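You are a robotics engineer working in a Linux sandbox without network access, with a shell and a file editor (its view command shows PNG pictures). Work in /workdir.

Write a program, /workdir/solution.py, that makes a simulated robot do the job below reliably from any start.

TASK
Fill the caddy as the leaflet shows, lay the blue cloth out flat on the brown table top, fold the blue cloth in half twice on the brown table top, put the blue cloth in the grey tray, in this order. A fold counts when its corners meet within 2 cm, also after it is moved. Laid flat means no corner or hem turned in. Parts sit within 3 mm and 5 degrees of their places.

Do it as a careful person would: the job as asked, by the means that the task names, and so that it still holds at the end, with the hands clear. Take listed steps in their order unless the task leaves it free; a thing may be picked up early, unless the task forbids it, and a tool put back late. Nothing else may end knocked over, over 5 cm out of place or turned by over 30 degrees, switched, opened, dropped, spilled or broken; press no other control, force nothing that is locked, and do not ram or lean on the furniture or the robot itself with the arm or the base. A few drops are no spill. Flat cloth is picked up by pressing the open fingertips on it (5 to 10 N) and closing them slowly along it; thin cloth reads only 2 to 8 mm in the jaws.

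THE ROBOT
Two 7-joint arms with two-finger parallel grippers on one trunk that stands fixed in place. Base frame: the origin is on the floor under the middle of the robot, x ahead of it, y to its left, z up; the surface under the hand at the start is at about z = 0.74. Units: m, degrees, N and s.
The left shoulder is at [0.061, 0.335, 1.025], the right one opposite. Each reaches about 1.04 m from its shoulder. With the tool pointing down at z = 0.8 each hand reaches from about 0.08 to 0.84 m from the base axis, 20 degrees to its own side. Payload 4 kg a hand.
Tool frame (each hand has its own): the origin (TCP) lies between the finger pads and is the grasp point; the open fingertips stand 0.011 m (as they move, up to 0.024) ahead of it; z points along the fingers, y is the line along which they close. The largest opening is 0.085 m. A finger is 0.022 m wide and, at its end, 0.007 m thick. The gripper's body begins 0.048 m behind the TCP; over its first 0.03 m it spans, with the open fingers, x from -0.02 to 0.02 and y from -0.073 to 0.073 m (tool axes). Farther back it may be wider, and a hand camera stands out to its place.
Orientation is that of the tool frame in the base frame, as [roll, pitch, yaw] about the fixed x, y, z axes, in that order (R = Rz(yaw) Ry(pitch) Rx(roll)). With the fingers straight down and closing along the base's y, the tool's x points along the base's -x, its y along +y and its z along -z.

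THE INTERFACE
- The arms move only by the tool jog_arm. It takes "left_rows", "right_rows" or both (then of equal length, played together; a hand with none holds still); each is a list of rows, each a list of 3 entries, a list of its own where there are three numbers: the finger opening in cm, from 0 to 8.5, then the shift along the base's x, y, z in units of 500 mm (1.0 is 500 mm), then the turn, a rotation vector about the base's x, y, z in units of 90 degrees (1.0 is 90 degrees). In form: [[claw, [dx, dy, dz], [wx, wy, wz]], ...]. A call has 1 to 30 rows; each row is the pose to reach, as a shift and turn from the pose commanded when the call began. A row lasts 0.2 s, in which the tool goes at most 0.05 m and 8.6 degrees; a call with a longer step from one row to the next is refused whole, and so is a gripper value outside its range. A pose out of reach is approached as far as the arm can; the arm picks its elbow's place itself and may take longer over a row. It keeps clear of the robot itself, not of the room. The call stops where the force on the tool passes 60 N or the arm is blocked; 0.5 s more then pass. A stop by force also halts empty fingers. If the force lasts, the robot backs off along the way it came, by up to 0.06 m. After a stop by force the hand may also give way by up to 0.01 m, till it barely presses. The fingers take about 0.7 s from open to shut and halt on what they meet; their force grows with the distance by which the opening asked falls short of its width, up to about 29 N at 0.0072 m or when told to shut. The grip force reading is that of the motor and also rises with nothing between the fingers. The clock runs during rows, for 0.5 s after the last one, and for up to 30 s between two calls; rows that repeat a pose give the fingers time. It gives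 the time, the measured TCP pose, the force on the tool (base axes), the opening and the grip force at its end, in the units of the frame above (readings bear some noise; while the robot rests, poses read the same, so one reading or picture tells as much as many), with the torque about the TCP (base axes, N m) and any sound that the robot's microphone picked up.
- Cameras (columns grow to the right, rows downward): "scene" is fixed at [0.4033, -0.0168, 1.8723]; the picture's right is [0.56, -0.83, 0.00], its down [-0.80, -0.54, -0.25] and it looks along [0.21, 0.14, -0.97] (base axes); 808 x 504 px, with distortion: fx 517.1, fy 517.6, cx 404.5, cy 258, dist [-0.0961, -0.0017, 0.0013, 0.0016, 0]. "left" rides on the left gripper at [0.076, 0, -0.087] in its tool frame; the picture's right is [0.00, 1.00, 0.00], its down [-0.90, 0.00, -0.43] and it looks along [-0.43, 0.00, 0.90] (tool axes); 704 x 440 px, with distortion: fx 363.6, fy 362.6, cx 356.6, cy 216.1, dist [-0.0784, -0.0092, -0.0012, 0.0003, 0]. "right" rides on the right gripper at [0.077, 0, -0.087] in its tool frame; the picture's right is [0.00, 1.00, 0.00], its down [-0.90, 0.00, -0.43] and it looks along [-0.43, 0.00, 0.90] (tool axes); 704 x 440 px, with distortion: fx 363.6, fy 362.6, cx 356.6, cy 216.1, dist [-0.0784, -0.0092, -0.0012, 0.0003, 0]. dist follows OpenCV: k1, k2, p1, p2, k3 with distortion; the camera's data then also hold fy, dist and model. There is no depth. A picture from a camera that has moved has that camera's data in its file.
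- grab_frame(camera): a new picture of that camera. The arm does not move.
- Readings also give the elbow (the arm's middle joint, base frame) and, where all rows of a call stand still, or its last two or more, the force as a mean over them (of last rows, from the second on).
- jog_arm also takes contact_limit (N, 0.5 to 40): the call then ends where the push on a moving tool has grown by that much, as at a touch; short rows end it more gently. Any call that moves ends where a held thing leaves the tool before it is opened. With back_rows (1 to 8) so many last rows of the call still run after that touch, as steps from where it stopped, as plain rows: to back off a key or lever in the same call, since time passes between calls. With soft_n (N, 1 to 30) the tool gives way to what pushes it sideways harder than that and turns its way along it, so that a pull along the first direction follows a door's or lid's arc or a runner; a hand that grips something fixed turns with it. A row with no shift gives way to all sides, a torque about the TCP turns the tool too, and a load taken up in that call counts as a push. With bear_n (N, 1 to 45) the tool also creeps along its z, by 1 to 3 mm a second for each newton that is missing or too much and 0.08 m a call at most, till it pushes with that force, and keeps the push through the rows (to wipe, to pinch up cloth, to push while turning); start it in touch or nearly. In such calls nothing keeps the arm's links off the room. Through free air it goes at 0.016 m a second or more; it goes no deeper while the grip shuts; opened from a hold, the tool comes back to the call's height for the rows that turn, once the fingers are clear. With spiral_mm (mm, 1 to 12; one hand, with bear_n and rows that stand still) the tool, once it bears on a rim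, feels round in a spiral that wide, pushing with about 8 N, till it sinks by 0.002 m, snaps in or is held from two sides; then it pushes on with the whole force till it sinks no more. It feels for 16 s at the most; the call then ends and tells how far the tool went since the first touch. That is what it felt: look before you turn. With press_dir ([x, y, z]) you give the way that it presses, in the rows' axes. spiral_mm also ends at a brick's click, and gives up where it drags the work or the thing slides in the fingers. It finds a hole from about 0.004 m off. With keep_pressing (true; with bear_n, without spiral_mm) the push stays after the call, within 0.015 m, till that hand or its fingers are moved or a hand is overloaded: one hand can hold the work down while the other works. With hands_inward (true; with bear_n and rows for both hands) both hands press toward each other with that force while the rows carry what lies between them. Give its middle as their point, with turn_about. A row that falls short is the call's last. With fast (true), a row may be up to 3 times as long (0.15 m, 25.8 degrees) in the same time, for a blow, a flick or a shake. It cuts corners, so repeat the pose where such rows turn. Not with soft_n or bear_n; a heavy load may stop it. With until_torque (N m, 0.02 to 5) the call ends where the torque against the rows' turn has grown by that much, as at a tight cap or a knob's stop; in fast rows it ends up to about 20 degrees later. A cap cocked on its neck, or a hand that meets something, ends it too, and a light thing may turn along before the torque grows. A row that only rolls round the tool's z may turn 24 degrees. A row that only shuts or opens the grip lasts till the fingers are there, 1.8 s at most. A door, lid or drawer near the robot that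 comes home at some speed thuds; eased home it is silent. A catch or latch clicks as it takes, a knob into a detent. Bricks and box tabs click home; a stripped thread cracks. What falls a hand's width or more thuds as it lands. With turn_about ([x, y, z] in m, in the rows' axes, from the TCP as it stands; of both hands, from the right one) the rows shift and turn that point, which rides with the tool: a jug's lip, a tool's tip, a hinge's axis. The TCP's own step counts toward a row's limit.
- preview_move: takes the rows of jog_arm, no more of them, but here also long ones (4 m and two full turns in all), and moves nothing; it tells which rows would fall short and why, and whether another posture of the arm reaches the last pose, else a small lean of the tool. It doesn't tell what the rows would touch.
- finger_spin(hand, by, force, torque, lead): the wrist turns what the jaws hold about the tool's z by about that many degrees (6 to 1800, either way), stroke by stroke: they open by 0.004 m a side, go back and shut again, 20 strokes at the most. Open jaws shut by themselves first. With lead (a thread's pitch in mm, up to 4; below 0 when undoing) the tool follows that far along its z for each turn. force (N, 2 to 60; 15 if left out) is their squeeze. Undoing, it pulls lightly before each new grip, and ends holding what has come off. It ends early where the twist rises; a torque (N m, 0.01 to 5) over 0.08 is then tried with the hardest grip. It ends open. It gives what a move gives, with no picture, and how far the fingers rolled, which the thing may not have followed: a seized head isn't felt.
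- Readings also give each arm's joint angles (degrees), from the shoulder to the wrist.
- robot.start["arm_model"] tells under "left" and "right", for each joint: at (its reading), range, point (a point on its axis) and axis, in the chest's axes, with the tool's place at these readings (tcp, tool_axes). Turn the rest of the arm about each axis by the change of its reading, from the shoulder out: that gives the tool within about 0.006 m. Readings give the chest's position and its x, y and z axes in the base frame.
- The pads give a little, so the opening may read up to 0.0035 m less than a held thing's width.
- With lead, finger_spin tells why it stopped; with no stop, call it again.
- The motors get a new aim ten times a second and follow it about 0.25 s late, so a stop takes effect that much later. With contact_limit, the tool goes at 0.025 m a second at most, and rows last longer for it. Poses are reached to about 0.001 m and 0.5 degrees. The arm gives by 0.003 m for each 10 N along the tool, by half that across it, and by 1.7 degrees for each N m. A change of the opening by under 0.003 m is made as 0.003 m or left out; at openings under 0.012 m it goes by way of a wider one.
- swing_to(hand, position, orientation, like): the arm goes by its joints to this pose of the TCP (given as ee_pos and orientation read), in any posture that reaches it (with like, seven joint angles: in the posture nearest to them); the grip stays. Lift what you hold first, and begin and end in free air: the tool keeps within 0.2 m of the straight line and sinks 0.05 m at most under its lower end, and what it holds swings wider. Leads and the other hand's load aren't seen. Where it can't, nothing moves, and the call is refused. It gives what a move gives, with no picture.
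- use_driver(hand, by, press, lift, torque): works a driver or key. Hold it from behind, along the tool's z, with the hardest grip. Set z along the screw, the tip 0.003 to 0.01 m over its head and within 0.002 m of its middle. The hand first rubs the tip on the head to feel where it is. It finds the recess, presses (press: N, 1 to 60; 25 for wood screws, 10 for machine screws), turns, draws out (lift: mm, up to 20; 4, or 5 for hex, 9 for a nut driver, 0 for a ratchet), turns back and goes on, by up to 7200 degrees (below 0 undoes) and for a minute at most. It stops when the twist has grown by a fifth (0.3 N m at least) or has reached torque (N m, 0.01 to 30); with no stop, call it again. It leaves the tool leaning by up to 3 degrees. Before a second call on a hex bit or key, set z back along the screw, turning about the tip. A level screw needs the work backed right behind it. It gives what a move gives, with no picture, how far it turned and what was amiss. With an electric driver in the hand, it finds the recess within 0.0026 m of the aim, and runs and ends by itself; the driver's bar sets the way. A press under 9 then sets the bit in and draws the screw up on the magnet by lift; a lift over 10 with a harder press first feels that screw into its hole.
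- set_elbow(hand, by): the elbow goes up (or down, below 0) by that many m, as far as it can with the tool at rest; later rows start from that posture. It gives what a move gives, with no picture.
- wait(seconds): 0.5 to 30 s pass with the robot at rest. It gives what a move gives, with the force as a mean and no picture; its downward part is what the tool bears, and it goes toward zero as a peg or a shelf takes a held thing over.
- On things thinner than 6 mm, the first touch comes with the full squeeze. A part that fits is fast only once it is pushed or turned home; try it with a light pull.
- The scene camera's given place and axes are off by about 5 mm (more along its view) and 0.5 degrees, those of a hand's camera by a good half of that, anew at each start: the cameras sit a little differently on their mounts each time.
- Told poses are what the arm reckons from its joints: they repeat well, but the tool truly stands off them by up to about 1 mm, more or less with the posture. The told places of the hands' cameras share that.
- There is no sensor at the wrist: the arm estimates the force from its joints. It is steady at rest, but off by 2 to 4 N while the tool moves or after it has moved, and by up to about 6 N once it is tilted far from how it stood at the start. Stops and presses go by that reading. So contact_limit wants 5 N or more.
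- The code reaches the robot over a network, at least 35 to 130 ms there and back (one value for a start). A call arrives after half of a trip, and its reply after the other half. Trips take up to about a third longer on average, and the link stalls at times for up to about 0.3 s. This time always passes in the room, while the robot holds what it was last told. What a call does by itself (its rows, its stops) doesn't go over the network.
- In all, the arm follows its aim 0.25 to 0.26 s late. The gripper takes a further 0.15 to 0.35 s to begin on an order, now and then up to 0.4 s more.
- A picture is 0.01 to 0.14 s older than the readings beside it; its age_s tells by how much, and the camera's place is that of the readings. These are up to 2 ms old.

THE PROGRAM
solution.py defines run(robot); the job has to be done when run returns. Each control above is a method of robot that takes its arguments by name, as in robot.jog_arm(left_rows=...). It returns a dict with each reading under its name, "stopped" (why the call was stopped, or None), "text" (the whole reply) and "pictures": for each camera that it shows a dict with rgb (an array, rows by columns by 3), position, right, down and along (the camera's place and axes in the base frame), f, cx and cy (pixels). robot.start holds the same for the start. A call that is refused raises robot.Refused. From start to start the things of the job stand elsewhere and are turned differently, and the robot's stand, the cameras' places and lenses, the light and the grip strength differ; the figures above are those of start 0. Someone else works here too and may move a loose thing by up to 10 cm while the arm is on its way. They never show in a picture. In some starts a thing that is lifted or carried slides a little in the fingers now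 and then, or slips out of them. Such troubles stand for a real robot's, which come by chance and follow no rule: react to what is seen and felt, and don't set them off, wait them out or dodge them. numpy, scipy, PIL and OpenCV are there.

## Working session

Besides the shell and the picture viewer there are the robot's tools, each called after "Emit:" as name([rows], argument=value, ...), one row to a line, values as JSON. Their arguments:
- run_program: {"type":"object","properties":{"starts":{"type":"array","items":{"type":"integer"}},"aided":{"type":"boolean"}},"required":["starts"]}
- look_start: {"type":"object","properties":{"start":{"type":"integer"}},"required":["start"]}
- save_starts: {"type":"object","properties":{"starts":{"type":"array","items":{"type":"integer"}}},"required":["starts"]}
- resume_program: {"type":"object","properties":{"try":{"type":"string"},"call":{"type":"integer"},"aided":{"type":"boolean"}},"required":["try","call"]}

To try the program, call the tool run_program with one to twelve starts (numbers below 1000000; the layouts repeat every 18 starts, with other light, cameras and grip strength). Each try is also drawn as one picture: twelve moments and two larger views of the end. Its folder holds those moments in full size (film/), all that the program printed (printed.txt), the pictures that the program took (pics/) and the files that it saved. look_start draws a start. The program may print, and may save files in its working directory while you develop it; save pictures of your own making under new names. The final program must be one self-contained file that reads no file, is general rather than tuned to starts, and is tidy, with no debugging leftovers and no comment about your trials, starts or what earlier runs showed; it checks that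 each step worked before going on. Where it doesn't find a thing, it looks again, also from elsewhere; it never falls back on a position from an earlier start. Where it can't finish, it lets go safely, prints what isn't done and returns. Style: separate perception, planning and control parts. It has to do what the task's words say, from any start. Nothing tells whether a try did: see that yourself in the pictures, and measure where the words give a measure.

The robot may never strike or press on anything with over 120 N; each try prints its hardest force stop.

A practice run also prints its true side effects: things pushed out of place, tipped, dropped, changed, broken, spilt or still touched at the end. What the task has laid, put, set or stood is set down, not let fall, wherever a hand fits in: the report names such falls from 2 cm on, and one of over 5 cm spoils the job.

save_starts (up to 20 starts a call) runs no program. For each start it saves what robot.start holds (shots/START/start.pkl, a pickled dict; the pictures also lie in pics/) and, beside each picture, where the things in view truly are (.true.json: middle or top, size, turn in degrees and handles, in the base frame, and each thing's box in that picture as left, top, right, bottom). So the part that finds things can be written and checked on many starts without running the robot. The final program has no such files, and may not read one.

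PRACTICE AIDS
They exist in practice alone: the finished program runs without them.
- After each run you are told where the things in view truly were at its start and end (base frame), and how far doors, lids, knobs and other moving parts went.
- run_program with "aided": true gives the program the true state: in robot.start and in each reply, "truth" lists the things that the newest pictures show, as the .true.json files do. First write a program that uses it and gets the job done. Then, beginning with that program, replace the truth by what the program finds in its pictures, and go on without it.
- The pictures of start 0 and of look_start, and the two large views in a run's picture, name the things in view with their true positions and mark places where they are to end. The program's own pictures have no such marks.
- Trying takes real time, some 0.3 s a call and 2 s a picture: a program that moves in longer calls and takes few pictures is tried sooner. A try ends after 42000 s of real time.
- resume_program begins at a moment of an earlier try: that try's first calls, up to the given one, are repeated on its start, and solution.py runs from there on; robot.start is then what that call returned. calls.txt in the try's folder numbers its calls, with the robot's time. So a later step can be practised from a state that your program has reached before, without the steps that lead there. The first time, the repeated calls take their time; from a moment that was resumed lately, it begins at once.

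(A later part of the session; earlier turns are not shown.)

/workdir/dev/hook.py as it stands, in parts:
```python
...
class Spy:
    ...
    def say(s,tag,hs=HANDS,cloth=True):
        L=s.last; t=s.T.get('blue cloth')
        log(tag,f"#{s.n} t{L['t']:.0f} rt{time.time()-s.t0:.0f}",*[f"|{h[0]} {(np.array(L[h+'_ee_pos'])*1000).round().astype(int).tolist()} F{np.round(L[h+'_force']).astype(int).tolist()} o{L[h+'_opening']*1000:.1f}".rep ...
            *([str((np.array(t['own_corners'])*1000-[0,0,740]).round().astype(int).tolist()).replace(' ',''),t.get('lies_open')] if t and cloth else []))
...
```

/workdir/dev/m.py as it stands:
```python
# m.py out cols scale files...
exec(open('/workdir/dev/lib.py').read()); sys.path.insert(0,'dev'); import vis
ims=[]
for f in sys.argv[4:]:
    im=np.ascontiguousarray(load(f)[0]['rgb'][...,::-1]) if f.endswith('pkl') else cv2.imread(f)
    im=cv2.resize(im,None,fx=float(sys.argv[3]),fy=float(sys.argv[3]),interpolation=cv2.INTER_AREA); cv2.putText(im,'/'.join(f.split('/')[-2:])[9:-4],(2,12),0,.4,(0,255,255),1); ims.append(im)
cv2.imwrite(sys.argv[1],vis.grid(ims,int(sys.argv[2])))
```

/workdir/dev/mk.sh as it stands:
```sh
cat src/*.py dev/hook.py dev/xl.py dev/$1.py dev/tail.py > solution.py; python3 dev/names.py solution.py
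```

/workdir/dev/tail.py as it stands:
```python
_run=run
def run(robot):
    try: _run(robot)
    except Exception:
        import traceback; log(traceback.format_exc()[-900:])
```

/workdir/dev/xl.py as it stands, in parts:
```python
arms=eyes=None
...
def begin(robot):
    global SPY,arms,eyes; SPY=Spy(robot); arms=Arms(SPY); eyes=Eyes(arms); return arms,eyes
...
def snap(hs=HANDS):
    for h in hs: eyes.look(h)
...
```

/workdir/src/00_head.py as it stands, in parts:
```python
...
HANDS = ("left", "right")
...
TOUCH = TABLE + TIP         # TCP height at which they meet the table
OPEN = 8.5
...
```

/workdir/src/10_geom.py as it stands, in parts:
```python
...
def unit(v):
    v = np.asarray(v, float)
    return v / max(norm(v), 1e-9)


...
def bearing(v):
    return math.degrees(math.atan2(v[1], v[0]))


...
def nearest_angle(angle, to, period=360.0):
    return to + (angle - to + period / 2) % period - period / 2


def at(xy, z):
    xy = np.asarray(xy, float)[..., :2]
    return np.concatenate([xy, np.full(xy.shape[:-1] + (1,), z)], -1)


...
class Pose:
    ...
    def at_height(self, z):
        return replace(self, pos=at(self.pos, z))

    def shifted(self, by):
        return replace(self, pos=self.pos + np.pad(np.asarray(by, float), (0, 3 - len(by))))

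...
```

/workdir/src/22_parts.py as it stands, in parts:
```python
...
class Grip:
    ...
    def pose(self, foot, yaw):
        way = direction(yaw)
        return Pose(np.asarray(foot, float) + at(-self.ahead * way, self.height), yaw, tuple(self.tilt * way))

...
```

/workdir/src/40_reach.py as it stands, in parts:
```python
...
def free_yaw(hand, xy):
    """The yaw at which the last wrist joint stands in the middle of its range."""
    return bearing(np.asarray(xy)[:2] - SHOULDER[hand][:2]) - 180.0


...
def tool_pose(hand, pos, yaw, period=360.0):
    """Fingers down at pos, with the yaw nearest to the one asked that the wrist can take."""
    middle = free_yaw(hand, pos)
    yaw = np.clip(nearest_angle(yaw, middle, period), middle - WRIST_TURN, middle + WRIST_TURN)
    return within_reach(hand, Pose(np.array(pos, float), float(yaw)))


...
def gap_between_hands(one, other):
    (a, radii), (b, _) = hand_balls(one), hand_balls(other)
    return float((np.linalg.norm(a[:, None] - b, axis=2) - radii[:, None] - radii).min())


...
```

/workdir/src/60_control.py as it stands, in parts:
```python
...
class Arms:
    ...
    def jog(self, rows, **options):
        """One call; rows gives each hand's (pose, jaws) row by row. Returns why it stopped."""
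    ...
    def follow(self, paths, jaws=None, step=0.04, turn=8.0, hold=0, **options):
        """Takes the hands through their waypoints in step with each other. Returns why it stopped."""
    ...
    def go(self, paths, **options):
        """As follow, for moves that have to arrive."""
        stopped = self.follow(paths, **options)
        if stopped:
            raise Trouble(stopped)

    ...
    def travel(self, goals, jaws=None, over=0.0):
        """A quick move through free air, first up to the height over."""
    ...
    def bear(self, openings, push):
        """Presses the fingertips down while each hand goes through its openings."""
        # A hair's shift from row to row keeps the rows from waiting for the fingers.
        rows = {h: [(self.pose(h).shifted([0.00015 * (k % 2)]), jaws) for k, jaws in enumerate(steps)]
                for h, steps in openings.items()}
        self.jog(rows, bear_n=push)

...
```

View /workdir/tmp/a.png

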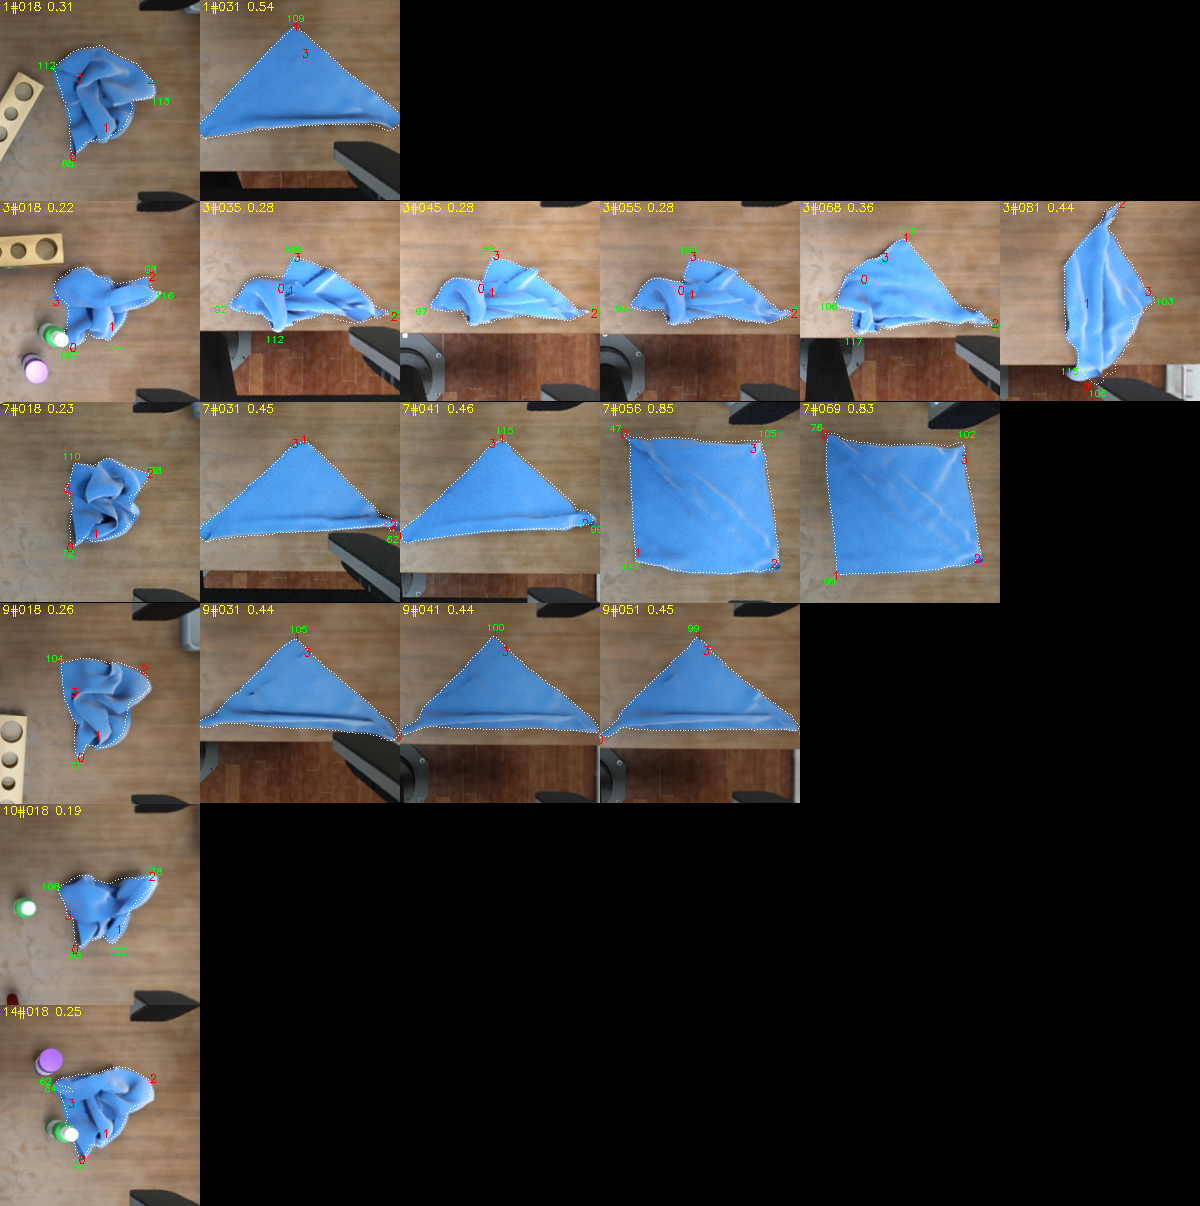

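```bash
cd /workdir; cat >> dev/xl.py <<'E'
def pin_and(sw,pin_xy,a,u):
    pn='left' if sw=='right' else 'right'; best=None
    for y1 in (90,-90):
        for y2 in range(0,360,30):
            S=tool_pose(sw,at(a,TOUCH),bearing(u)+y1); Pn=tool_pose(pn,at(pin_xy,TOUCH),y2)
            sc=min(gap_between_hands(S,Pn),.04)-abs(nearest_angle(S.yaw-bearing(u)-y1,0))/200-(abs(S.yaw-free_yaw(sw,a))+abs(Pn.yaw-free_yaw(pn,pin_xy)))/20000
            if best is None or sc>best[0]: best=(sc,S,Pn)
    _,S,Pn=best
    arms.travel({sw:S.at_height(.79),pn:Pn.at_height(.79)},0.0,over=.84)
    arms.follow({sw:[S.at_height(TOUCH+.008)],pn:[Pn.at_height(TOUCH+.002)]},step=.015)
    arms.jog({pn:[(arms.pose(pn),0.0)]*3},bear_n=10,keep_pressing=True); return S
E
cat > dev/g5.py <<'E'
def run(robot):
    begin(robot); m=np.array([.415,-.052]); c=np.array((.572,-.187)); u=unit(c-m)
    S=pin_and('right',m-u*.01,c-u*.05,u)
    for d,z in((-.022,.009),(-.012,.006),(-.004,.002)):
        arms.follow({'right':[replace(S,pos=at(c+u*d,TOUCH+z))]},step=.01); SPY.say(f'{d} {z}')
    arms.bear({'right':[0.]*4},10); SPY.say('pressed')
    arms.go({h:[arms.pose(h).shifted([0,0,.04])] for h in HANDS}); SPY.say('lifted')
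    arms.travel({'right':tool_pose('right',at(c-u*.0,.83),bearing(u)+180)},OPEN,over=.83); snap(['right']); SPY.say('after')
E
sh dev/mk.sh g5
```

```text
(no output)
```

Emit:
resume_program(try="runs/008_start17", call=58, aided=true)

```text
start 17: the program ran to its end; ended at 122 s after 11 calls; force stops 0; side effects: none; picture: runs/030_start17/film.png
truly, at the start (base frame, m): cleaning caddy middle [0.591, 0.309, 0.755], turned 84.0 degrees; screen cleaner middle [0.315, 0.405, 0.791], turned -58.0 degrees; dusting brush middle [0.564, 0.484, 0.783], turned 49.0 degrees; swab tube middle [0.424, 0.272, 0.782], turned -29.0 degrees; putty tub middle [0.474, 0.339, 0.769], turned 178.0 degrees; blue cloth middle [0.524, 0.104, 0.758], its own corners [[0.426, 0.16, 0.75], [0.46, 0.113, 0.741], [0.545, 0.004, 0.741], [0.573, 0.146, 0.753]], 26% lying open; brown table top top [0.64, -0.18, 0.74], turned -90.0 degrees; cloth tray top [0.463, -0.182, 0.744], turned -86.0 degrees; grey tray middle [0.463, -0.182, 0.752], turned -86.0 degrees; teal patch lead middle [0.608, 0.653, 0.743]; white spacer middle [0.465, -0.36, 0.751], turned -90.0 degrees; caddy leaflet middle [0.834, 0.257, 0.873], turned -91.0 degrees; teal plug middle [0.718, 0.633, 0.746], turned -90.0 degrees; white spacer middle [0.39, -0.36, 0.751], turned -90.0 degrees; white spacer middle [0.465, -0.406, 0.751], turned -90.0 degrees; teal plug middle [0.718, 0.673, 0.746], turned -90.0 degrees
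truly, at the end (base frame, m): cleaning caddy middle [0.595, 0.309, 0.755], turned 86.0 degrees; screen cleaner middle [0.315, 0.405, 0.791], turned -58.0 degrees; dusting brush middle [0.564, 0.484, 0.783], turned 49.0 degrees; swab tube middle [0.424, 0.272, 0.782], turned -29.0 degrees; putty tub middle [0.474, 0.339, 0.769], turned 178.0 degrees; blue cloth middle [0.413, -0.056, 0.742], its own corners [[0.547, 0.103, 0.748], [0.562, -0.185, 0.755], [0.283, -0.202, 0.741], [0.262, 0.064, 0.748]], 95% lying open; brown table top top [0.64, -0.18, 0.74], turned -90.0 degrees; cloth tray top [0.766, -0.171, 0.744], turned -90.0 degrees; grey tray middle [0.766, -0.171, 0.752], turned -90.0 degrees; white spacer middle [0.465, -0.36, 0.751], turned -90.0 degrees; white spacer middle [0.465, -0.406, 0.751], turned -90.0 degrees; white spacer middle [0.39, -0.36, 0.751], turned -90.0 degrees; white spacer middle [0.39, -0.406, 0.751], turned -90.0 degrees; white spacer middle [0.465, -0.452, 0.751], turned -90.0 degrees; blue node board middle [0.58, -0.476, 0.765], turned -90.0 degrees; white spacer middle [0.39, -0.452, 0.751], turned -90.0 degrees
```

```bash
cd /workdir; d=$(ls -d runs/* | tail -1); cat $d/log.txt | cut -c1-220; tail -1 $d/calls.txt; python3 dev/m.py tmp/a.png 2 0.9 $(ls $d/p*snap.pkl)
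```

```text
-0.022 0.009 #5 t115 rt39 |l [408,-46,765] F[-1,0,10] o0.0 |r [555,-173,773] F[0,0,-1] o0.0 [[547,103,8],[559,-179,15],[283,-202,1],[262,64,8]] 0.95
-0.012 0.006 #6 t116 rt47 |l [408,-46,765] F[-1,0,9] o0.0 |r [563,-179,769] F[-1,0,-1] o0.0 [[547,103,8],[565,-190,6],[283,-202,1],[262,64,8]] 0.95
-0.004 0.002 #7 t117 rt51 |l [408,-46,765] F[-1,0,9] o0.0 |r [568,-184,766] F[0,0,-1] o0.0 [[547,103,8],[566,-191,1],[283,-202,1],[262,64,8]] 0.95
pressed #8 t118 rt60 |l [408,-46,765] F[0,-1,10] o0.0 |r [570,-184,765] F[-2,0,10] o0.0 [[547,103,8],[566,-191,0],[283,-202,1],[262,64,8]] 0.95
lifted #9 t119 rt70 |l [408,-46,801] F[0,0,1] o0.0 |r [569,-184,799] F[0,0,0] o0.0 [[547,103,8],[562,-185,15],[283,-202,1],[262,64,8]] 0.95
after #11 t122 rt77 |l [407,-46,801] F[0,-1,2] o0.0 |r [572,-187,829] F[0,0,1] o84.8 [[547,103,8],[562,-185,15],[283,-202,1],[262,64,8]] 0.95
69 121.7 s grab_frame
```

View /workdir/tmp/a.png

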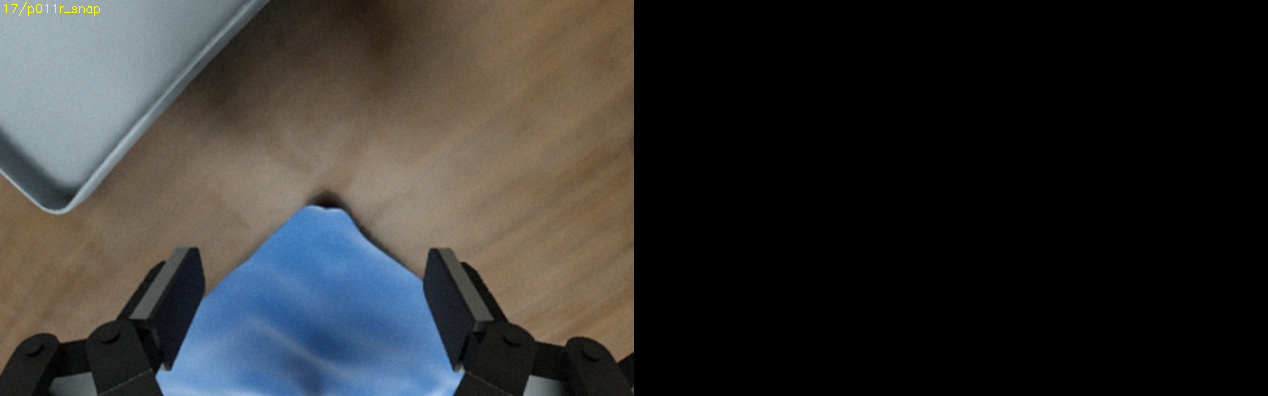

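```bash
cd /workdir; ls; wc -l src/*.py dev/*.py
```

```text
__pycache__
dev
pics
runs
shots
solution.py
src
start0
tmp
    34 src/00_head.py
    95 src/10_geom.py
   237 src/20_view.py
   213 src/22_parts.py
    45 src/24_table.py
    72 src/26_cloth.py
    70 src/40_reach.py
    72 src/42_plan_caddy.py
    63 src/44_plan_table.py
   100 src/46_plan_cloth.py
   162 src/60_control.py
   169 src/80_caddy_job.py
    39 src/82_tray_job.py
    50 src/86_cloth_job.py
    13 dev/e1.py
    16 dev/e10.py
    22 dev/e11.py
    17 dev/e12.py
    15 dev/e13.py
    21 dev/e2.py
    16 dev/e3.py
    29 dev/e4.py
    21 dev/e5.py
    18 dev/e6.py
    17 dev/e7.py
    15 dev/e8.py
    16 dev/e9.py
    84 dev/explib.py
    14 dev/f1.py
    32 dev/f2.py
    12 dev/f3.py
     7 dev/f4.py
    14 dev/g1.py
     8 dev/g2.py
     5 dev/g3.py
     7 dev/g4.py
     8 dev/g5.py
    50 dev/hook.py
    26 dev/lib.py
     7 dev/m.py
    13 dev/mont.py
    18 dev/names.py
     4 dev/o.py
    29 dev/passes.py
    13 dev/show.py
    11 dev/t10.py
     8 dev/t11.py
     9 dev/t12.py
    22 dev/t13.py
    17 dev/t14.py
    22 dev/t15.py
    10 dev/t16.py
     9 dev/t17.py
    11 dev/t3.py
     6 dev/t4.py
    10 dev/t5.py
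    13 dev/t6.py
    17 dev/t7.py
    23 dev/t8.py
    15 dev/t9.py
    30 dev/t_cal.py
    29 dev/t_cal2.py
     5 dev/tail.py
    35 dev/vis.py
    38 dev/x2.py
    57 dev/xl.py
  2405 total
```

```bash
cd /workdir; cat src/00_head.py src/10_geom.py src/20_view.py
```

```text
"""Fill the cleaning caddy, spread the blue cloth, fold it twice and put it in the grey tray.

Parts: geometry, perception (pictures to places), planning (places to poses),
control (poses to motion) and the job that ties them together.
Units are metres, degrees and newtons in the base frame; jaw openings are in cm.
"""
import itertools
import math
from dataclasses import dataclass, field, replace
from functools import cached_property

import cv2
import numpy as np
from scipy import ndimage
from scipy.optimize import least_squares
from scipy.spatial.transform import Rotation

HANDS = ("left", "right")
SIDE = {"left": 1.0, "right": -1.0}
TABLE = 0.74                # height of the table top
TIP = 0.024                 # nearly shut fingertips stand this far ahead of the TCP
TOUCH = TABLE + TIP         # TCP height at which they meet the table
OPEN = 8.5
SHOULDER = {"left": np.array([0.061, 0.335, 1.025]), "right": np.array([0.061, -0.335, 1.025])}
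UPPER_ARM, FOREARM, HAND_LENGTH = 0.421, 0.314, 0.31
WRIST_TURN = 148.0          # how far the last joint is turned either way
CLOTH = 0.285               # the cloth's side
CAMERA_IN_TOOL = np.array([0.076, 0.0, -0.087])


class Trouble(Exception):
    """A step that did not work."""


# ---------------------------------------------------------------- geometry

UP = np.array([0, 0, 1.0])
POINTING_DOWN = Rotation.from_euler("xyz", [180, 0, 180], degrees=True)


def norm(v):
    return float(np.linalg.norm(v))


def unit(v):
    v = np.asarray(v, float)
    return v / max(norm(v), 1e-9)


def direction(angle):
    return np.array([math.cos(math.radians(angle)), math.sin(math.radians(angle))])


def bearing(v):
    return math.degrees(math.atan2(v[1], v[0]))


def leftward(v):
    return np.array([-v[1], v[0]])


def nearest_angle(angle, to, period=360.0):
    return to + (angle - to + period / 2) % period - period / 2


def at(xy, z):
    xy = np.asarray(xy, float)[..., :2]
    return np.concatenate([xy, np.full(xy.shape[:-1] + (1,), z)], -1)


def ramp(values, low, high):
    """0 at low, 1 at high, and no more or less beyond them."""
    return np.clip((values - low) / (high - low), 0, 1)


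@dataclass(frozen=True, eq=False)
class Placed:
    """Something flat and level: its middle and the bearing of its own x."""
    xy: np.ndarray
    yaw: float

    def point(self, local):
        return self.xy + self.way(local)

    def way(self, local):
        return np.asarray(local, float) @ np.array([direction(self.yaw), direction(self.yaw + 90)])

    def local(self, xy):
        return (np.asarray(xy, float) - self.xy) @ np.array([direction(self.yaw), direction(self.yaw + 90)]).T


@dataclass(frozen=True, eq=False)
class Pose:
    """A tool pose. yaw is the way the hand's camera looks, and is not wrapped;
    lean is the way and the angle by which the fingers swing out from straight down."""
    pos: np.ndarray
    yaw: float
    lean: tuple = (0.0, 0.0)

    @property
    def rotation(self):
        swing = Rotation.from_rotvec([self.lean[1], -self.lean[0], 0.0], degrees=True)
        return swing * Rotation.from_euler("z", self.yaw, degrees=True) * POINTING_DOWN

    @property
    def xy(self):
        return self.pos[:2]

    def at_height(self, z):
        return replace(self, pos=at(self.pos, z))

    def shifted(self, by):
        return replace(self, pos=self.pos + np.pad(np.asarray(by, float), (0, 3 - len(by))))

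    def toward(self, other, share):
        lean = np.add(self.lean, share * np.subtract(other.lean, self.lean))
        return Pose(self.pos + share * (other.pos - self.pos), self.yaw + share * (other.yaw - self.yaw), tuple(lean))

    def turn_to(self, other):
        return math.hypot(other.yaw - self.yaw, norm(np.subtract(other.lean, self.lean)))


def pose_of(pos, rotation, yaw_near):
    along = rotation.apply([0, 0, 1.0])
    lean = unit(along[:2]) * math.degrees(math.acos(min(1.0, -along[2])))
    rest = Pose(pos, 0.0, tuple(lean)).rotation.inv() * rotation
    return Pose(np.array(pos, float), nearest_angle(-rest.as_rotvec(degrees=True)[2], yaw_near), tuple(lean))


# ---------------------------------------------------------------- perception: cameras

class View:
    """A picture and its camera. mount corrects the told place: a shift and a turn in the camera's axes."""

    def __init__(self, picture, mount=(0.0,) * 6, opening=OPEN / 100):
        told = np.array([picture["right"], picture["down"], picture["along"]], float)
        self.origin = np.asarray(picture["position"], float) + np.asarray(mount[:3]) @ told
        self.axes = cv2.Rodrigues(np.asarray(mount[3:], float))[0] @ told
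        self.matrix = np.array([[picture["f"], 0, picture["cx"]], [0, picture["fy"], picture["cy"]], [0, 0, 1.0]])
        self.distortion = np.asarray(picture["dist"], float)
        self.picture, self.opening = picture, opening

    @cached_property
    def rgb(self):
        return np.asarray(self.picture["rgb"], np.float32)

    @cached_property
    def gripper(self):
        """The pixels that the hand's own fingers may cover."""
        wide = np.array([(0.3, 0.11), (0.46, 0.11), (0.72, 0.38), (1.1, 0.4), (1.1, 0.7), (0.41, 0.7), (0.28, 0.32)])
        shut = np.array([(-0.01, 0.04), (0.11, 0.04), (0.24, 0.22), (0.85, 0.45), (0.85, 0.7), (-0.01, 0.7), (-0.01, 0.3)])
        finger = shut + (wide - shut) * self.opening / (OPEN / 100)
        mask = np.zeros(self.rgb.shape[:2], np.uint8)
        for side in (-1, 1):
            cv2.fillPoly(mask, [np.int32(finger * [side, 1] * self.matrix[0, 0] + self.matrix[:2, 2])], 1)
        return mask > 0

    @cached_property
    def tones(self):
        """Lightness, redness and yellowness against the brown of the table, which fills most of a picture."""
        red, green, blue = np.log(cv2.GaussianBlur(self.rgb, (0, 0), 0.8) + 4).transpose(2, 0, 1)
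        tones = np.dstack([green, red - green, green - blue])
        brown = (red > green) & (red < green + 0.3) & (green > blue) & ~self.gripper
        return tones - np.median(tones[brown if brown.any() else ~self.gripper], 0)

    def project(self, points):
        local = (np.asarray(points, float) - self.origin) @ self.axes.T
        depth = np.maximum(local[..., 2], 1e-3)
        x, y = local[..., 0] / depth, local[..., 1] / depth
        r2 = x * x + y * y
        k1, k2, p1, p2, k3 = self.distortion
        radial = 1 + r2 * (k1 + r2 * (k2 + r2 * k3))
        u = (x * radial + 2 * p1 * x * y + p2 * (r2 + 2 * x * x)) * self.matrix[0, 0] + self.matrix[0, 2]
        v = (y * radial + 2 * p2 * x * y + p1 * (r2 + 2 * y * y)) * self.matrix[1, 1] + self.matrix[1, 2]
        return np.where((r2 < 2.2)[..., None], np.stack([u, v], -1), -1000.0)

    def rays(self, pixels):
        pixels = np.asarray(pixels, float)
        flat = cv2.undistortPoints(pixels.reshape(-1, 1, 2), self.matrix, self.distortion).reshape(pixels.shape)
        return np.concatenate([flat, np.ones(flat.shape[:-1] + (1,))], -1) @ self.axes

    def on_level(self, pixels, z):
        rays = self.rays(pixels)
        return self.origin + rays * ((z - self.origin[2]) / rays[..., 2:])

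    def shows(self, points, border=3):
        pixels = self.project(points)
        rows, columns = self.picture["rgb"].shape[:2]
        return np.all((pixels > border) & (pixels < [columns - 1 - border, rows - 1 - border]), -1)

    def sample(self, image, points, outside=0.0):
        return read_pixels(image, self.project(points), outside)

    def seen(self, image, points):
        """As sample, with nan where the picture ends or the fingers are in the way."""
        return self.sample(np.where(self.gripper, np.nan, image).astype(np.float32), points, np.nan)


def read_pixels(image, pixels, outside=0.0):
    """The image at these (column, row) places."""
    places = np.asarray(pixels, np.float32)
    table = places.reshape(-1, places.shape[-2], 2)
    values = cv2.remap(image, table[..., 0], table[..., 1], cv2.INTER_LINEAR, borderValue=(outside,) * 4)
    return values.reshape(places.shape[:-1] + image.shape[2:])


class Grid:
    """A level raster whose rows run along x and whose columns run along y."""

    def __init__(self, low, high, pitch):
        self.low, self.pitch = np.array(low, float), pitch
        self.xy = np.stack(np.meshgrid(*(np.arange(a, b, pitch) for a, b in zip(low, high)), indexing="ij"), -1)
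        self.shape = self.xy.shape[:2]

    def level(self, z):
        return np.dstack([self.xy, np.full(self.shape, z)])

    def outline(self, mask):
        """The mask's outer edge, counter-clockwise in steps of one pitch."""
        contour = max(cv2.findContours(mask.astype(np.uint8), cv2.RETR_EXTERNAL, cv2.CHAIN_APPROX_NONE)[0], key=len)
        ring = ndimage.gaussian_filter1d(contour[:, 0, ::-1].astype(float), 1.2, axis=0, mode="wrap")
        if cv2.contourArea(ring.astype(np.float32), oriented=True) < 0:
            ring = ring[::-1]
        ring = np.vstack([ring, ring[:1]])
        length = np.r_[0, np.cumsum(np.linalg.norm(np.diff(ring, axis=0), axis=1))]
        even = np.column_stack([np.interp(np.arange(length[-1]), length, ring[:, k]) for k in (0, 1)])
        return self.low + even * self.pitch


def largest_patch(mask):
    labels, count = ndimage.label(mask)
    return labels == 1 + np.argmax(np.bincount(labels.ravel())[1:]) if count else mask


def edges_near(image, pixels, normals, reach):
    """Along each normal, where a grey image rises or a colour image changes most steeply, and how steeply."""
    steps = np.arange(-reach - 1, reach + 1.01, 0.25)
    profile = read_pixels(image, pixels[:, None] + steps[None, :, None] * normals[:, None], np.nan)
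    slope = np.nan_to_num(ndimage.gaussian_filter1d(profile, 3, axis=1, order=1, mode="nearest")) * 4
    if slope.ndim == 3:
        slope = np.linalg.norm(slope, axis=2)
    best = 4 + np.argmax(slope[:, 4:-4], 1)
    rows = np.arange(len(pixels))
    before, peak, after = (slope[rows, best + k] for k in (-2, 0, 2))
    fine = np.clip(0.25 * (before - after) / np.minimum(before - 2 * peak + after, -1e-9), -0.5, 0.5)
    return pixels + (steps[best] + fine)[:, None] * normals, peak


def fit_edges(views, images, model, start, spread, reaches):
    """Moves a model till its edges lie on those of the views' images, which are nan where something is in the way.
    model(values, view) gives points on its edges and the edges' directions; spread is how far the values
    may be off. Returns the values and the share of the points in sight that found their edge."""
    start, spread = np.asarray(start, float), np.asarray(spread, float)
    steps, share = np.zeros(len(start)), 0.0
    for reach in reaches:
        matches, sought = [], 0
        for view, image in zip(views, images):
            points, tangents = model(start + steps * spread, view)
            pixels = view.project(points)
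            normals = (view.project(points + 0.001 * tangents) - pixels)[:, ::-1] * [1, -1]
            normals /= np.maximum(np.linalg.norm(normals, axis=1, keepdims=True), 1e-9)
            found, steepness = edges_near(image, pixels, normals, reach)
            in_sight = view.shows(points, 6) & ~np.isnan(read_pixels(image, pixels)[:, 0])
            clear = in_sight & (steepness > 0.22)
            matches.append((view, clear, found[clear], normals[clear]))
            sought += in_sight.sum()
        if sum(match[1].sum() for match in matches) < 16:
            return start, 0.0

        def misfit(trial):
            return np.concatenate([np.sum((view.project(model(start + trial * spread, view)[0][clear]) - found) * normals, 1)
                                   for view, clear, found, normals in matches] + [0.5 * trial])

        fit = least_squares(misfit, steps, loss="cauchy", f_scale=max(0.7, reach / 5), max_nfev=12)
        steps, share = fit.x, np.sum(np.abs(fit.fun[:-len(start)]) < 1.2) / sought
    return start + steps * spread, float(share)


def edge_image(view, hidden=False):
    return np.where((view.gripper | hidden)[..., None], np.float32(np.nan), np.sqrt(view.rgb + 8))


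def box_edges(size, count, corner=0.008):
    """Points along a rectangle's sides, short of its corners, and the sides' directions."""
    points, tangents = [], []
    for along in (0, 1):
        for step, side in itertools.product(np.linspace(-1, 1, count[along]), (-1, 1)):
            points.append(np.roll([step * (size[along] / 2 - corner), side * size[1 - along] / 2], along))
            tangents.append(np.roll([1.0, 0.0], along))
    return np.array(points), np.array(tangents)


def fit_flat(views, images, edges, z, guess):
    """A level outline at the height z, fitted from a guess, and how well it fits."""
    def model(values, _):
        placed = Placed(values[:2], values[2])
        return at(placed.point(edges[0]), z), at(placed.way(edges[1]), 0)

    values, share = fit_edges(views, images, model, [*guess.xy, guess.yaw], [0.005, 0.005, 3], (9, 4, 2))
    return Placed(values[:2], float(values[2])), share


def mean_of(layers):
    """The mean over the first axis of what is not nan, and 0 where all is."""
    return np.nansum(layers, 0) / np.maximum(np.sum(~np.isnan(layers), 0), 1)


def best_match(grid, evidence, pattern, reach, yaws):
    """The score, place and yaw at which a pattern fits a raster of values from -1 to 1 best.
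    pattern(x, y) is 1 where they should be high, -1 where low and 0 elsewhere."""
    steps = np.arange(-round(reach / grid.pitch), round(reach / grid.pitch) + 1) * grid.pitch
    around = np.stack(np.meshgrid(steps, steps, indexing="ij"), -1)
    best = (-math.inf, None, None)
    for yaw in yaws:
        kernel = pattern(around @ direction(yaw), around @ direction(yaw + 90))
        kernel = np.where(kernel > 0, 0.5 / np.sum(kernel > 0), kernel * 0.5 / np.sum(kernel < 0))
        score = cv2.filter2D(np.float32(evidence), -1, np.float32(kernel), borderType=cv2.BORDER_CONSTANT)
        cell = np.unravel_index(np.argmax(score), score.shape)
        best = max(best, (float(score[cell]), grid.xy[cell], float(yaw)), key=lambda option: option[0])
    return best


def pad_edges(opening):
    """The straight pieces of a wide open hand's outline as its camera sees them: for each finger,
    (one end, other end, the way off the pad) in the tool frame. The pads' corners are rounded."""
    edges = []
    for side in (-1, 1):
        y, inward = side * opening / 2, [0, -side, 0]
        edges += [([-0.006, y, 0.0108], [0.005, y, 0.0108], inward),
                  ([-0.0114, y, -0.019], [-0.0114, y, 0.004], inward),
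                  ([0.0098, y + side * 0.0008, 0.0084], [0.0098, y + side * 0.0024, 0.0084], [1, 0, 0])]
    return np.array(edges, float)


def find_mount(pictures, pose, opening):
    """How a hand's camera really sits, from its own open fingers. pose belongs to the last picture."""
    light = np.max([np.asarray(p["rgb"], np.float32).mean(2) for p in pictures], 0)
    edges = pad_edges(opening) @ pose.rotation.as_matrix().T
    points = pose.pos + np.linspace(edges[:, 0], edges[:, 1], 10, axis=1)
    told = View(pictures[-1])
    pixels = told.project(points)
    normals = np.array([leftward(unit(edge[-1] - edge[0])) for edge in pixels])
    off_pad = told.project(points[:, 0] + 0.001 * edges[:, 2]) - pixels[:, 0]
    normals = np.repeat(normals * np.sign(np.sum(normals * off_pad, 1))[:, None], 10, 0)
    points, pixels = points.reshape(-1, 3), pixels.reshape(-1, 2)

    shifts = np.stack(np.meshgrid(np.arange(-36, 37), np.arange(-36, 37)), -1).reshape(-1, 1, 2)
    for finger in (slice(0, 30), slice(30, 60)):
        places, apart = pixels[finger] + shifts, 1.5 * normals[finger]
        contrast = np.log((read_pixels(light, places + apart) + 10) / (read_pixels(light, places - apart, 255) + 10))
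        pixels[finger] += shifts[np.argmax(np.minimum(contrast, 0.8).sum(1))]

    mount, spread = np.zeros(6), np.repeat([0.003, 0.003], 3)
    for reach in (3, 2, 1.5):
        found, _ = edges_near(light, pixels, normals, reach)

        def misfit(trial):
            across = np.sum((View(pictures[-1], trial * spread).project(points) - found) * normals, 1)
            return np.concatenate([across / 1.2, trial])

        fit = least_squares(misfit, mount / spread, loss="soft_l1")
        mount = fit.x * spread
        pixels = View(pictures[-1], mount).project(points)
    return mount if np.percentile(np.abs(fit.fun[:-6]), 75) < 1.1 else None
```

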